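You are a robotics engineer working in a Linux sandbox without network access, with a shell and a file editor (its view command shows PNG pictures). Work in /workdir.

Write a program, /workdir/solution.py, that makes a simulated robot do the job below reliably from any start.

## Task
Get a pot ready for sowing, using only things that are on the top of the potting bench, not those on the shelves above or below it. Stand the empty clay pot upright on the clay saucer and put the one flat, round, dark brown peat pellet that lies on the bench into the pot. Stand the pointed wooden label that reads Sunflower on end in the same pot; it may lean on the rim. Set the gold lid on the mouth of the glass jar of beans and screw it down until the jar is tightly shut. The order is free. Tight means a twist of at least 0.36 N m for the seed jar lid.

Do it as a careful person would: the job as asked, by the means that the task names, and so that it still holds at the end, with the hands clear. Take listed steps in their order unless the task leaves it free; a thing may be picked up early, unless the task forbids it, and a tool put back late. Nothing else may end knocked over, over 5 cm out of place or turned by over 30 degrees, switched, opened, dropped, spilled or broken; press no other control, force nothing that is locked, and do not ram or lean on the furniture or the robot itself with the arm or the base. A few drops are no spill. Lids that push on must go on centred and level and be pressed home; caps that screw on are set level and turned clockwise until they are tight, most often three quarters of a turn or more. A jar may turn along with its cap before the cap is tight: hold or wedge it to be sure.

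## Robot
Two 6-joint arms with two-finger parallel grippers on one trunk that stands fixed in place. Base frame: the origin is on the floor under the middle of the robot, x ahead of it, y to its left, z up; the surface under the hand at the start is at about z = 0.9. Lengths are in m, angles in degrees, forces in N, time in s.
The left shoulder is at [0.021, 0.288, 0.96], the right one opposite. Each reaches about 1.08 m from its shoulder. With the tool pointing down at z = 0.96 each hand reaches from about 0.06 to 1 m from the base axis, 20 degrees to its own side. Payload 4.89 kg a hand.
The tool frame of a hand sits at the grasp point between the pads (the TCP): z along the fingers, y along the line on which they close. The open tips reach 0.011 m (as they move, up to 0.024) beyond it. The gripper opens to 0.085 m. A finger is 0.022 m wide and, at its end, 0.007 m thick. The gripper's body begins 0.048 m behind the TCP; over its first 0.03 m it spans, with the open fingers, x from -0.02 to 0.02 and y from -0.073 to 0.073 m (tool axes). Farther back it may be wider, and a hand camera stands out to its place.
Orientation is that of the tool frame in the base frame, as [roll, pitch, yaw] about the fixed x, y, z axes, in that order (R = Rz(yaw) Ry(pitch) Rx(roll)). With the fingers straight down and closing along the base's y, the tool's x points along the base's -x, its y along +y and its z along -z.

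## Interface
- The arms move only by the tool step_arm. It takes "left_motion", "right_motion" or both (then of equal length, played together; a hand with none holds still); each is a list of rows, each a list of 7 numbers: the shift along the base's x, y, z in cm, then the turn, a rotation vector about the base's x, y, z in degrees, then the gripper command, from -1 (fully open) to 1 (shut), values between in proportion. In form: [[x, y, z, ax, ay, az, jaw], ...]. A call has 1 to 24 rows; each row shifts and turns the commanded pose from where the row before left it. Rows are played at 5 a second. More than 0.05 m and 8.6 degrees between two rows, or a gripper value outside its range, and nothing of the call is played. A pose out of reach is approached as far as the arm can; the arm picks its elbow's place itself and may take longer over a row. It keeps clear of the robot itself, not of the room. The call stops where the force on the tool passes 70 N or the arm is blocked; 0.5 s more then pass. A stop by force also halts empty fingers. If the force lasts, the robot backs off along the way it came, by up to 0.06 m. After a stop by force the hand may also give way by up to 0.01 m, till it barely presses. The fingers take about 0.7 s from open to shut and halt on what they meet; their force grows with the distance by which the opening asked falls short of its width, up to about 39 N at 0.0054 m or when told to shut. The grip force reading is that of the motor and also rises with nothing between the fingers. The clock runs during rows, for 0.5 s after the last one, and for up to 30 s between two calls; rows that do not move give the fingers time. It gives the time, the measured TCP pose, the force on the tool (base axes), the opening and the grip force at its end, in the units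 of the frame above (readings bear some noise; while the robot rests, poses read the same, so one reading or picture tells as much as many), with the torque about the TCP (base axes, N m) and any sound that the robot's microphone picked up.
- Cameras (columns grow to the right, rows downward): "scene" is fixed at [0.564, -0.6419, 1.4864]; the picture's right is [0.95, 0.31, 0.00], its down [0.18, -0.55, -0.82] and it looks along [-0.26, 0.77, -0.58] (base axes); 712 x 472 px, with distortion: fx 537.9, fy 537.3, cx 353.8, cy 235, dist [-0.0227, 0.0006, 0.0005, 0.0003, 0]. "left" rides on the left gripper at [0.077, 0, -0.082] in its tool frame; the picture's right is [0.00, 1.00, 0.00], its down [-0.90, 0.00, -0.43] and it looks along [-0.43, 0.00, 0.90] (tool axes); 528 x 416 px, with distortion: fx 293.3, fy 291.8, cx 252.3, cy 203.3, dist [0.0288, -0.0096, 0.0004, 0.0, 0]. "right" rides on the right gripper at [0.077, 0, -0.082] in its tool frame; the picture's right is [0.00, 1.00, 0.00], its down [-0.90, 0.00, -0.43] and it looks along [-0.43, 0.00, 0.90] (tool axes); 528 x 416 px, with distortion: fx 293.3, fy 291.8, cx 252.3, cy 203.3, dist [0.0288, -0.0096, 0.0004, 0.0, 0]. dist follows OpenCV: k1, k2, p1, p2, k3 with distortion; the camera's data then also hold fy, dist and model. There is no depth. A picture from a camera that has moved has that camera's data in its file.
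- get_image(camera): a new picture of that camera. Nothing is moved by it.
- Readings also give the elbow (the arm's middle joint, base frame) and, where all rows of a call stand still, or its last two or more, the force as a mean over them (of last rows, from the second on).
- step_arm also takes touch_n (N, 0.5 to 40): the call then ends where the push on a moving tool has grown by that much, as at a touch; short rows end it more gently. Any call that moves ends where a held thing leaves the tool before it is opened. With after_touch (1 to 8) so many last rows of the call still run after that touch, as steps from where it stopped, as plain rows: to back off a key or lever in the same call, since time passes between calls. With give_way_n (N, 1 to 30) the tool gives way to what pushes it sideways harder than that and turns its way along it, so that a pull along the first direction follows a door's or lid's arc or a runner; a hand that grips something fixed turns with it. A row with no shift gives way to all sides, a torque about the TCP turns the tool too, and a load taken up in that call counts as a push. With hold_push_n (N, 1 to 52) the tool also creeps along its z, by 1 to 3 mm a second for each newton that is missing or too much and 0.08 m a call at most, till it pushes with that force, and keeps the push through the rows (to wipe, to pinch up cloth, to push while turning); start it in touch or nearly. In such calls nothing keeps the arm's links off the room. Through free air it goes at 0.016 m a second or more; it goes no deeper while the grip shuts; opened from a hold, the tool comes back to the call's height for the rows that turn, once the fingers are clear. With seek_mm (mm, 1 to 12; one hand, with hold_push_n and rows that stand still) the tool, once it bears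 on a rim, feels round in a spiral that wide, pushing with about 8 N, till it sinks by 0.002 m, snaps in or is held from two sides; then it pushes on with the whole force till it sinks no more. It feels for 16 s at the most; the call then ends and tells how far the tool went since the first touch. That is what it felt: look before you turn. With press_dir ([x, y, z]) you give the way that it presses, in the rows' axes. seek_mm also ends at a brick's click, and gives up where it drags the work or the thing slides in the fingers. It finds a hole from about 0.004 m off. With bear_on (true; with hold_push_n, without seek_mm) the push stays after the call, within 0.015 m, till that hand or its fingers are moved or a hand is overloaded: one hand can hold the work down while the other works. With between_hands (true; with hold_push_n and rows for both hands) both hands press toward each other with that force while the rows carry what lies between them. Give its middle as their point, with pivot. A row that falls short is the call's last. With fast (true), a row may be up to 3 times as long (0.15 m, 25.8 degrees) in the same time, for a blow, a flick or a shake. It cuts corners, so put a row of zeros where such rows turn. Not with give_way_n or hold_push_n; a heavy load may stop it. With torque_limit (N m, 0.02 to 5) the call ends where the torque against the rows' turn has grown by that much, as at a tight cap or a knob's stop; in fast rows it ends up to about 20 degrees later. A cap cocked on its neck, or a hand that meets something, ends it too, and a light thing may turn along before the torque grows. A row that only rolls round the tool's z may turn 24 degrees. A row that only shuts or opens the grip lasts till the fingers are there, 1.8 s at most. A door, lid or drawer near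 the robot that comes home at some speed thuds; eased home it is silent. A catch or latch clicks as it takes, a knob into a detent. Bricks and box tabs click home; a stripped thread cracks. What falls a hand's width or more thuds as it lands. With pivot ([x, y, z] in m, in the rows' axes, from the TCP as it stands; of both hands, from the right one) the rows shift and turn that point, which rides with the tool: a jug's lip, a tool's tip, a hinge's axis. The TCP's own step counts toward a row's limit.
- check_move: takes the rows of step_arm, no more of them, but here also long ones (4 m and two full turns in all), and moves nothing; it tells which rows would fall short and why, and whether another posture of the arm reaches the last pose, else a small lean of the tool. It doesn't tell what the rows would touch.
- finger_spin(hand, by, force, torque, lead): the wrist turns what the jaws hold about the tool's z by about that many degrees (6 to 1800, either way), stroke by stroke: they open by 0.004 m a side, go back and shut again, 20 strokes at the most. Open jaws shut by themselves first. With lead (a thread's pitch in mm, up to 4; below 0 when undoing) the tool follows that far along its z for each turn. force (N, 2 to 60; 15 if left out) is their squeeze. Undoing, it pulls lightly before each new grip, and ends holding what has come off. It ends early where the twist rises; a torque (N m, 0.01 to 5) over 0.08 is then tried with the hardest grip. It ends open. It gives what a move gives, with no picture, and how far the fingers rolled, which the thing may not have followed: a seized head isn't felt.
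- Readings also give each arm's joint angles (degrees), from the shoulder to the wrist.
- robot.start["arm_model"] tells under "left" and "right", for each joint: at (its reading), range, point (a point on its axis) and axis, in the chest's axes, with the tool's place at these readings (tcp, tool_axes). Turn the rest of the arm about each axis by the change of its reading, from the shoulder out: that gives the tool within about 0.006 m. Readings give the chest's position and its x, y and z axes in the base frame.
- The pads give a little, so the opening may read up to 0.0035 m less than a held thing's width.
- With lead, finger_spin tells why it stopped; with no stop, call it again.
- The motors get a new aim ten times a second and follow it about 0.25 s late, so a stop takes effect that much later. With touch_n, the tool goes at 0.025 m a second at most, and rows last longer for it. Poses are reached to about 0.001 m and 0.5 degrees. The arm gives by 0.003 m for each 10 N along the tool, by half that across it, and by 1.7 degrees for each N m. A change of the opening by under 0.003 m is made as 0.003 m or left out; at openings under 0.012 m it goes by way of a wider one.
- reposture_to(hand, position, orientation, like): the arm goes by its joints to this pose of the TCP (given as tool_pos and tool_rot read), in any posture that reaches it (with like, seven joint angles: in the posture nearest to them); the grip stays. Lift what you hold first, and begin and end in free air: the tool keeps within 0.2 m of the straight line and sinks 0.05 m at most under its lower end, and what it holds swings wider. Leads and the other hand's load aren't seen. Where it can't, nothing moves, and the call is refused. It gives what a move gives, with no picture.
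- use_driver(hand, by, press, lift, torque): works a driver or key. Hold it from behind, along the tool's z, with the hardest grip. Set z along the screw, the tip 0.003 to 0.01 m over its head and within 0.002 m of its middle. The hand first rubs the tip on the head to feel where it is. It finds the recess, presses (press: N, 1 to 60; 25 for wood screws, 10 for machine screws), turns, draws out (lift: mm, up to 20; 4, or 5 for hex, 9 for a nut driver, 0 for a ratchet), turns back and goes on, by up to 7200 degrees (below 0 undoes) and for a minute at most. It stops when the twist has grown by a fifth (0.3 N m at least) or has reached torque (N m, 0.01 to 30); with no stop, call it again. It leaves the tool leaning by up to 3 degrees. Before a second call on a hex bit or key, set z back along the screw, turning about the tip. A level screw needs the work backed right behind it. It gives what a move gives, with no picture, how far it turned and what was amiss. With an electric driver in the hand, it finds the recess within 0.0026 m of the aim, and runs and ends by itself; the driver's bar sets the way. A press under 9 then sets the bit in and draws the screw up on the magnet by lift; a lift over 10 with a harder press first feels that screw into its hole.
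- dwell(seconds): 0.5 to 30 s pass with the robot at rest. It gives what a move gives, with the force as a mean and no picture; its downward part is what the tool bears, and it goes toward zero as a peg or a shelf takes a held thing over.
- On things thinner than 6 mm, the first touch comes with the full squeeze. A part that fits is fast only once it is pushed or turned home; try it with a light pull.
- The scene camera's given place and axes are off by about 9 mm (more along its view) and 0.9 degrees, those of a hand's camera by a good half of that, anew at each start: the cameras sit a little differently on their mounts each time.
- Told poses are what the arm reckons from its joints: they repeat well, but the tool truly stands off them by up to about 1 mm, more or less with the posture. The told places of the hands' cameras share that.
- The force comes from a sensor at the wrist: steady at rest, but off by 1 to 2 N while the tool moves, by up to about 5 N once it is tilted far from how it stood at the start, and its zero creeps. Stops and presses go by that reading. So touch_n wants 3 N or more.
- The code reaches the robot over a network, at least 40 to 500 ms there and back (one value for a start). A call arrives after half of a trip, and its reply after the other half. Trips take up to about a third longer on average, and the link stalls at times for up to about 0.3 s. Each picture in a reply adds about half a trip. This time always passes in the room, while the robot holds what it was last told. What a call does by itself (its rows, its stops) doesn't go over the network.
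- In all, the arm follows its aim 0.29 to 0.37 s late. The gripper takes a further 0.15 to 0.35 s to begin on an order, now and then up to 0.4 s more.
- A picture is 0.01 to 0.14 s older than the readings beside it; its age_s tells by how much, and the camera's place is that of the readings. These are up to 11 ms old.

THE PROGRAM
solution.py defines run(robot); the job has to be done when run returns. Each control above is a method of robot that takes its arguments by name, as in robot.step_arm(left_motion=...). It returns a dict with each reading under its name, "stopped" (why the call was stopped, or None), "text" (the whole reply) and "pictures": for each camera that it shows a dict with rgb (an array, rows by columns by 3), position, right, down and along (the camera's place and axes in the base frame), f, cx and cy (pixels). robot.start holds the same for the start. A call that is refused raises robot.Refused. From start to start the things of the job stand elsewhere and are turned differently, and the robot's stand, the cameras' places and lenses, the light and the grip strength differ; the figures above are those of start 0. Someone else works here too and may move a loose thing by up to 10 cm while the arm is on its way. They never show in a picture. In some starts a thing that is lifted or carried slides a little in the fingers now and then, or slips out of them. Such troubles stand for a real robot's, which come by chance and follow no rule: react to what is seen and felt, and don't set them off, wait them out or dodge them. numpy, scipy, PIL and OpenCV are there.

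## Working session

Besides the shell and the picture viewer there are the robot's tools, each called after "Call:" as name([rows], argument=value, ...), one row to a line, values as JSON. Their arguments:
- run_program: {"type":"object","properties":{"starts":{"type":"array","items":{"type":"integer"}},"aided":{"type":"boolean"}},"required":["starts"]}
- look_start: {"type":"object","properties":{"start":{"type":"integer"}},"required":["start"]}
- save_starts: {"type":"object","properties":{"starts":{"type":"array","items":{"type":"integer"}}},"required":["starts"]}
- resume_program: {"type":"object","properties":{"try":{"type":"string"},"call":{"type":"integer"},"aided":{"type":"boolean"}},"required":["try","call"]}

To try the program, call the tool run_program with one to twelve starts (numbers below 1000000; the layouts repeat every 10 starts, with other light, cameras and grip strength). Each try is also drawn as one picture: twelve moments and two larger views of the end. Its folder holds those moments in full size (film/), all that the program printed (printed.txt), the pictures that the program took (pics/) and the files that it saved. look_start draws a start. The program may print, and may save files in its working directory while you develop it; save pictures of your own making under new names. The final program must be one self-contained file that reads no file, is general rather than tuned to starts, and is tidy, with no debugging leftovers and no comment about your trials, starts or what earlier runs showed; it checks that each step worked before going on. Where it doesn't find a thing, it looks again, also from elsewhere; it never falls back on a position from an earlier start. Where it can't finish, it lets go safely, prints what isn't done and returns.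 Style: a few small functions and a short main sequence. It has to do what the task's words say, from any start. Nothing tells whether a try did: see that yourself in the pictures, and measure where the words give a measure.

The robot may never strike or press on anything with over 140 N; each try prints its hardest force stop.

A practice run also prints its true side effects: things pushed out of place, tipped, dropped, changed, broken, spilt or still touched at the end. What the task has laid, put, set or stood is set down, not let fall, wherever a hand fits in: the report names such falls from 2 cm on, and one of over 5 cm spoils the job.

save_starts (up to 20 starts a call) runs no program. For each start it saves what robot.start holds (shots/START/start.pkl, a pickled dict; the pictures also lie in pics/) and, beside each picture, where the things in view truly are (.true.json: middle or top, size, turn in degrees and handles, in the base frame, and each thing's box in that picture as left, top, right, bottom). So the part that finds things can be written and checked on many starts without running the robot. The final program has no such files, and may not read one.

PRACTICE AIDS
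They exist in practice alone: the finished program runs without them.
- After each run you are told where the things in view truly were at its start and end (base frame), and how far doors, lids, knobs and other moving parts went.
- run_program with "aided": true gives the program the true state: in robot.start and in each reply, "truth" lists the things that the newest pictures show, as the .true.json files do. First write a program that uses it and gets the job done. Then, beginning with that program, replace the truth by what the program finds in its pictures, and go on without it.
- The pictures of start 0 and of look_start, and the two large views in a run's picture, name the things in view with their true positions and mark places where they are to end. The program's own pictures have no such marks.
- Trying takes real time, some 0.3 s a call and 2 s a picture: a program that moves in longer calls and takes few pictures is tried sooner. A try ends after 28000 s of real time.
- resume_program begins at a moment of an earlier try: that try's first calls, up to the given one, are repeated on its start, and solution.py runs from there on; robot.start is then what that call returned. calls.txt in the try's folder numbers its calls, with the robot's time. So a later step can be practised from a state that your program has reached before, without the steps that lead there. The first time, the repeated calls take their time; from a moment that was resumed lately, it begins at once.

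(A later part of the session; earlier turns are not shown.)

View /workdir/view/a.png

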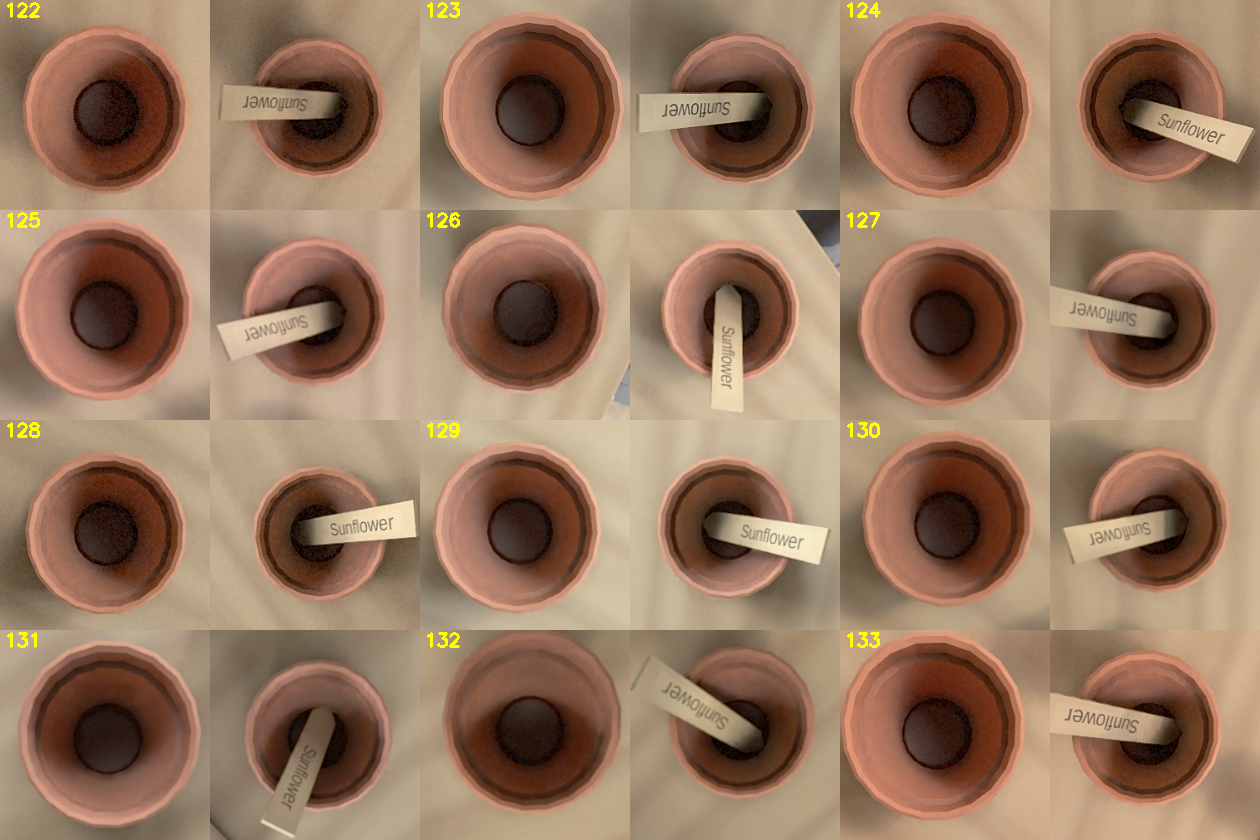

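View /workdir/view/b.png

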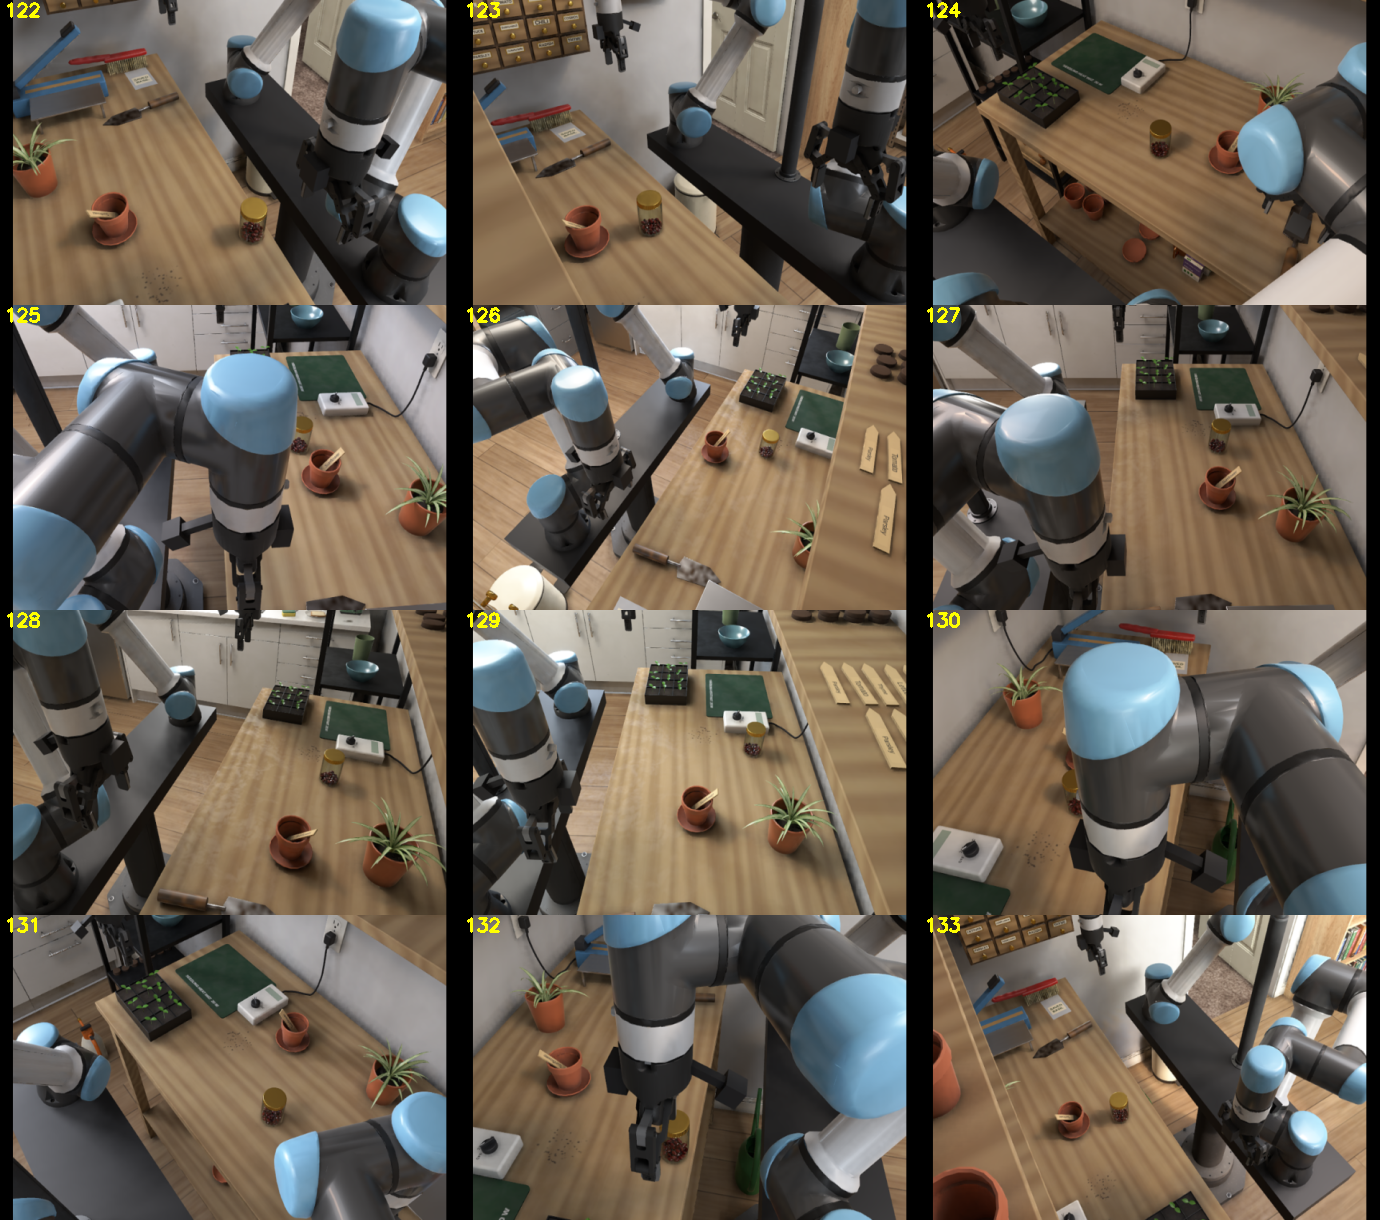

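```bash
cd /workdir && python3 - <<'E'
import cv2,glob,json,numpy as np
rows=[]
for r in ('runs/041_start127','runs/041_start132'):
    pics=sorted(glob.glob(r+'/pics/*.png'),key=lambda f:int(f.split('/')[-1].split('_')[0]))
    print(r,[(i,f.split('/')[-1][:-4]) for i,f in enumerate(pics)][44:70:5],len(pics))
    t=[]
    for f in pics[46:70]:
        a=cv2.resize(cv2.imread(f),(165,130),interpolation=cv2.INTER_AREA); cv2.putText(a,r[-3:]+' '+f.split('/')[-1][:5],(2,11),0,0.38,(0,255,255),1); t.append(a)
    while len(t)%8: t.append(t[0]*0)
    rows+=[np.hstack(t[i:i+8]) for i in range(0,len(t),8)]
cv2.imwrite('view/a.png',np.vstack(rows))
E
python3 -m pyflakes solution.py 2>&1 | head; grep -n -i -E "debug|truth|trial|start [0-9]|pickle|open\(|todo|earlier run" solution.py; grep -n "print(" solution.py; tail -32 solution.py
```

```text
runs/041_start127 [(44, '170_right'), (49, '189_right'), (54, '226_left'), (59, '249_right'), (64, '295_left'), (69, '394_right')] 73
runs/041_start132 [(44, '172_right'), (49, '183_right'), (54, '200_right'), (59, '226_right'), (64, '251_right'), (69, '292_left')] 79
python3.13: No module named pyflakes
1214:    print(f"The lid is tight at {twists[-1]:.2f} N m.")
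1285:        print(f"Setback: {setback}")
1302:    print(f"Not in place: {', '.join(undone)}." if undone else "Done.")
    for name in room.lost.intersection(names):
        raise Setback(f"the {name} was not found")
    for hand, targets in ((room.left, ("lid", "saucer", "pellet")), (room.right, ("label", "saucer", "pellet"))):
        if not hand.calibrated:
            calibrate(room, hand, targets)


def attempt(room, name, step, needs):
    """Do one step, and leave both hands empty and clear if it goes wrong."""
    try:
        prepare(room, (name, *needs))
        if name not in room.settled:
            step(room)
    except (Setback, room.robot.Refused) as setback:
        print(f"Setback: {setback}")
        room.setbacks += 1
        for hand in sorted((room.left, room.right), key=lambda hand: hand.pose[4]):
            with suppress(room.robot.Refused):
                let_go(room, hand)


def run(robot):
    room = Room(robot)
    for name, step, needs, after in (*STEPS * 4, WITHOUT_PELLET):
        for _ in range(2):
            if name not in room.settled and room.settled.issuperset(after):
                attempt(room, name, step, needs)
    for hand in (room.left, room.right):
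        with suppress(Setback, robot.Refused):
            room.park(hand)
    undone = sorted({name for name, *_ in STEPS} - room.settled)
    print(f"Not in place: {', '.join(undone)}." if undone else "Done.")
```

View /workdir/view/a.png

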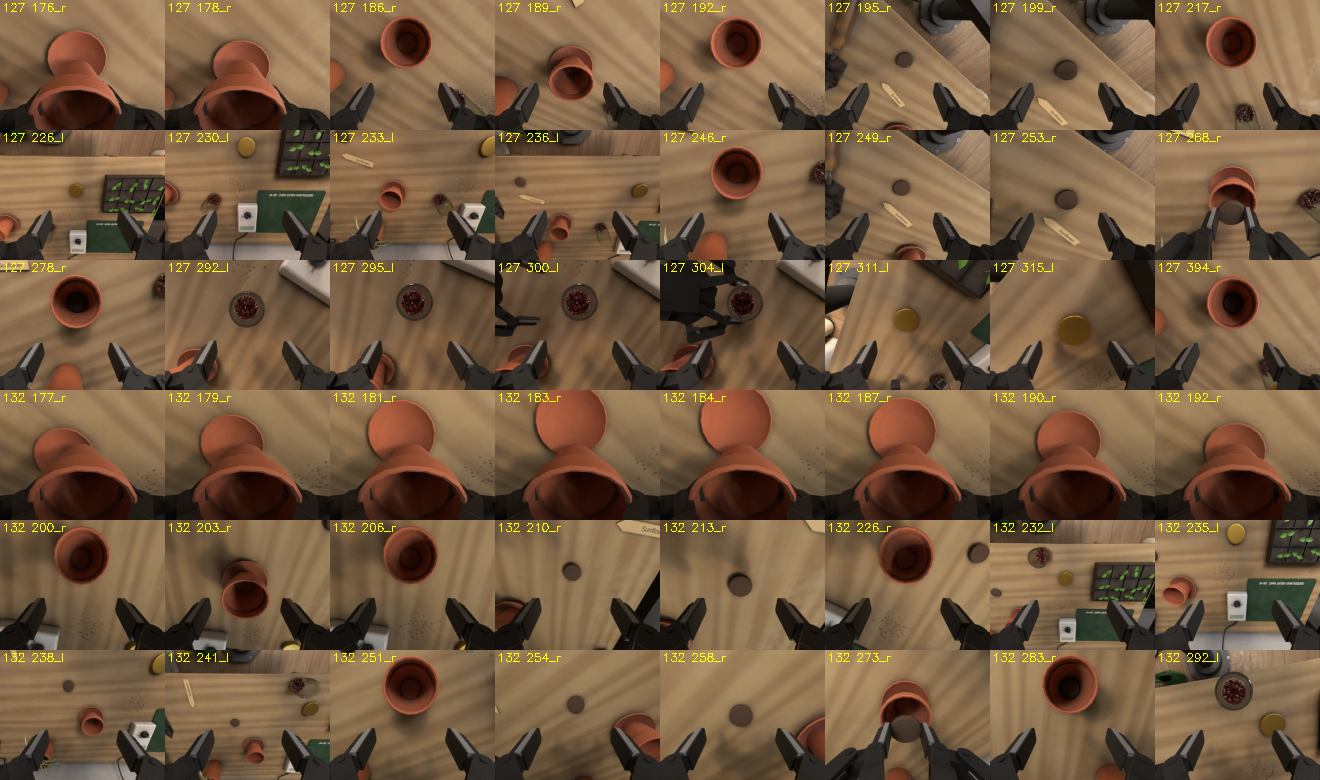

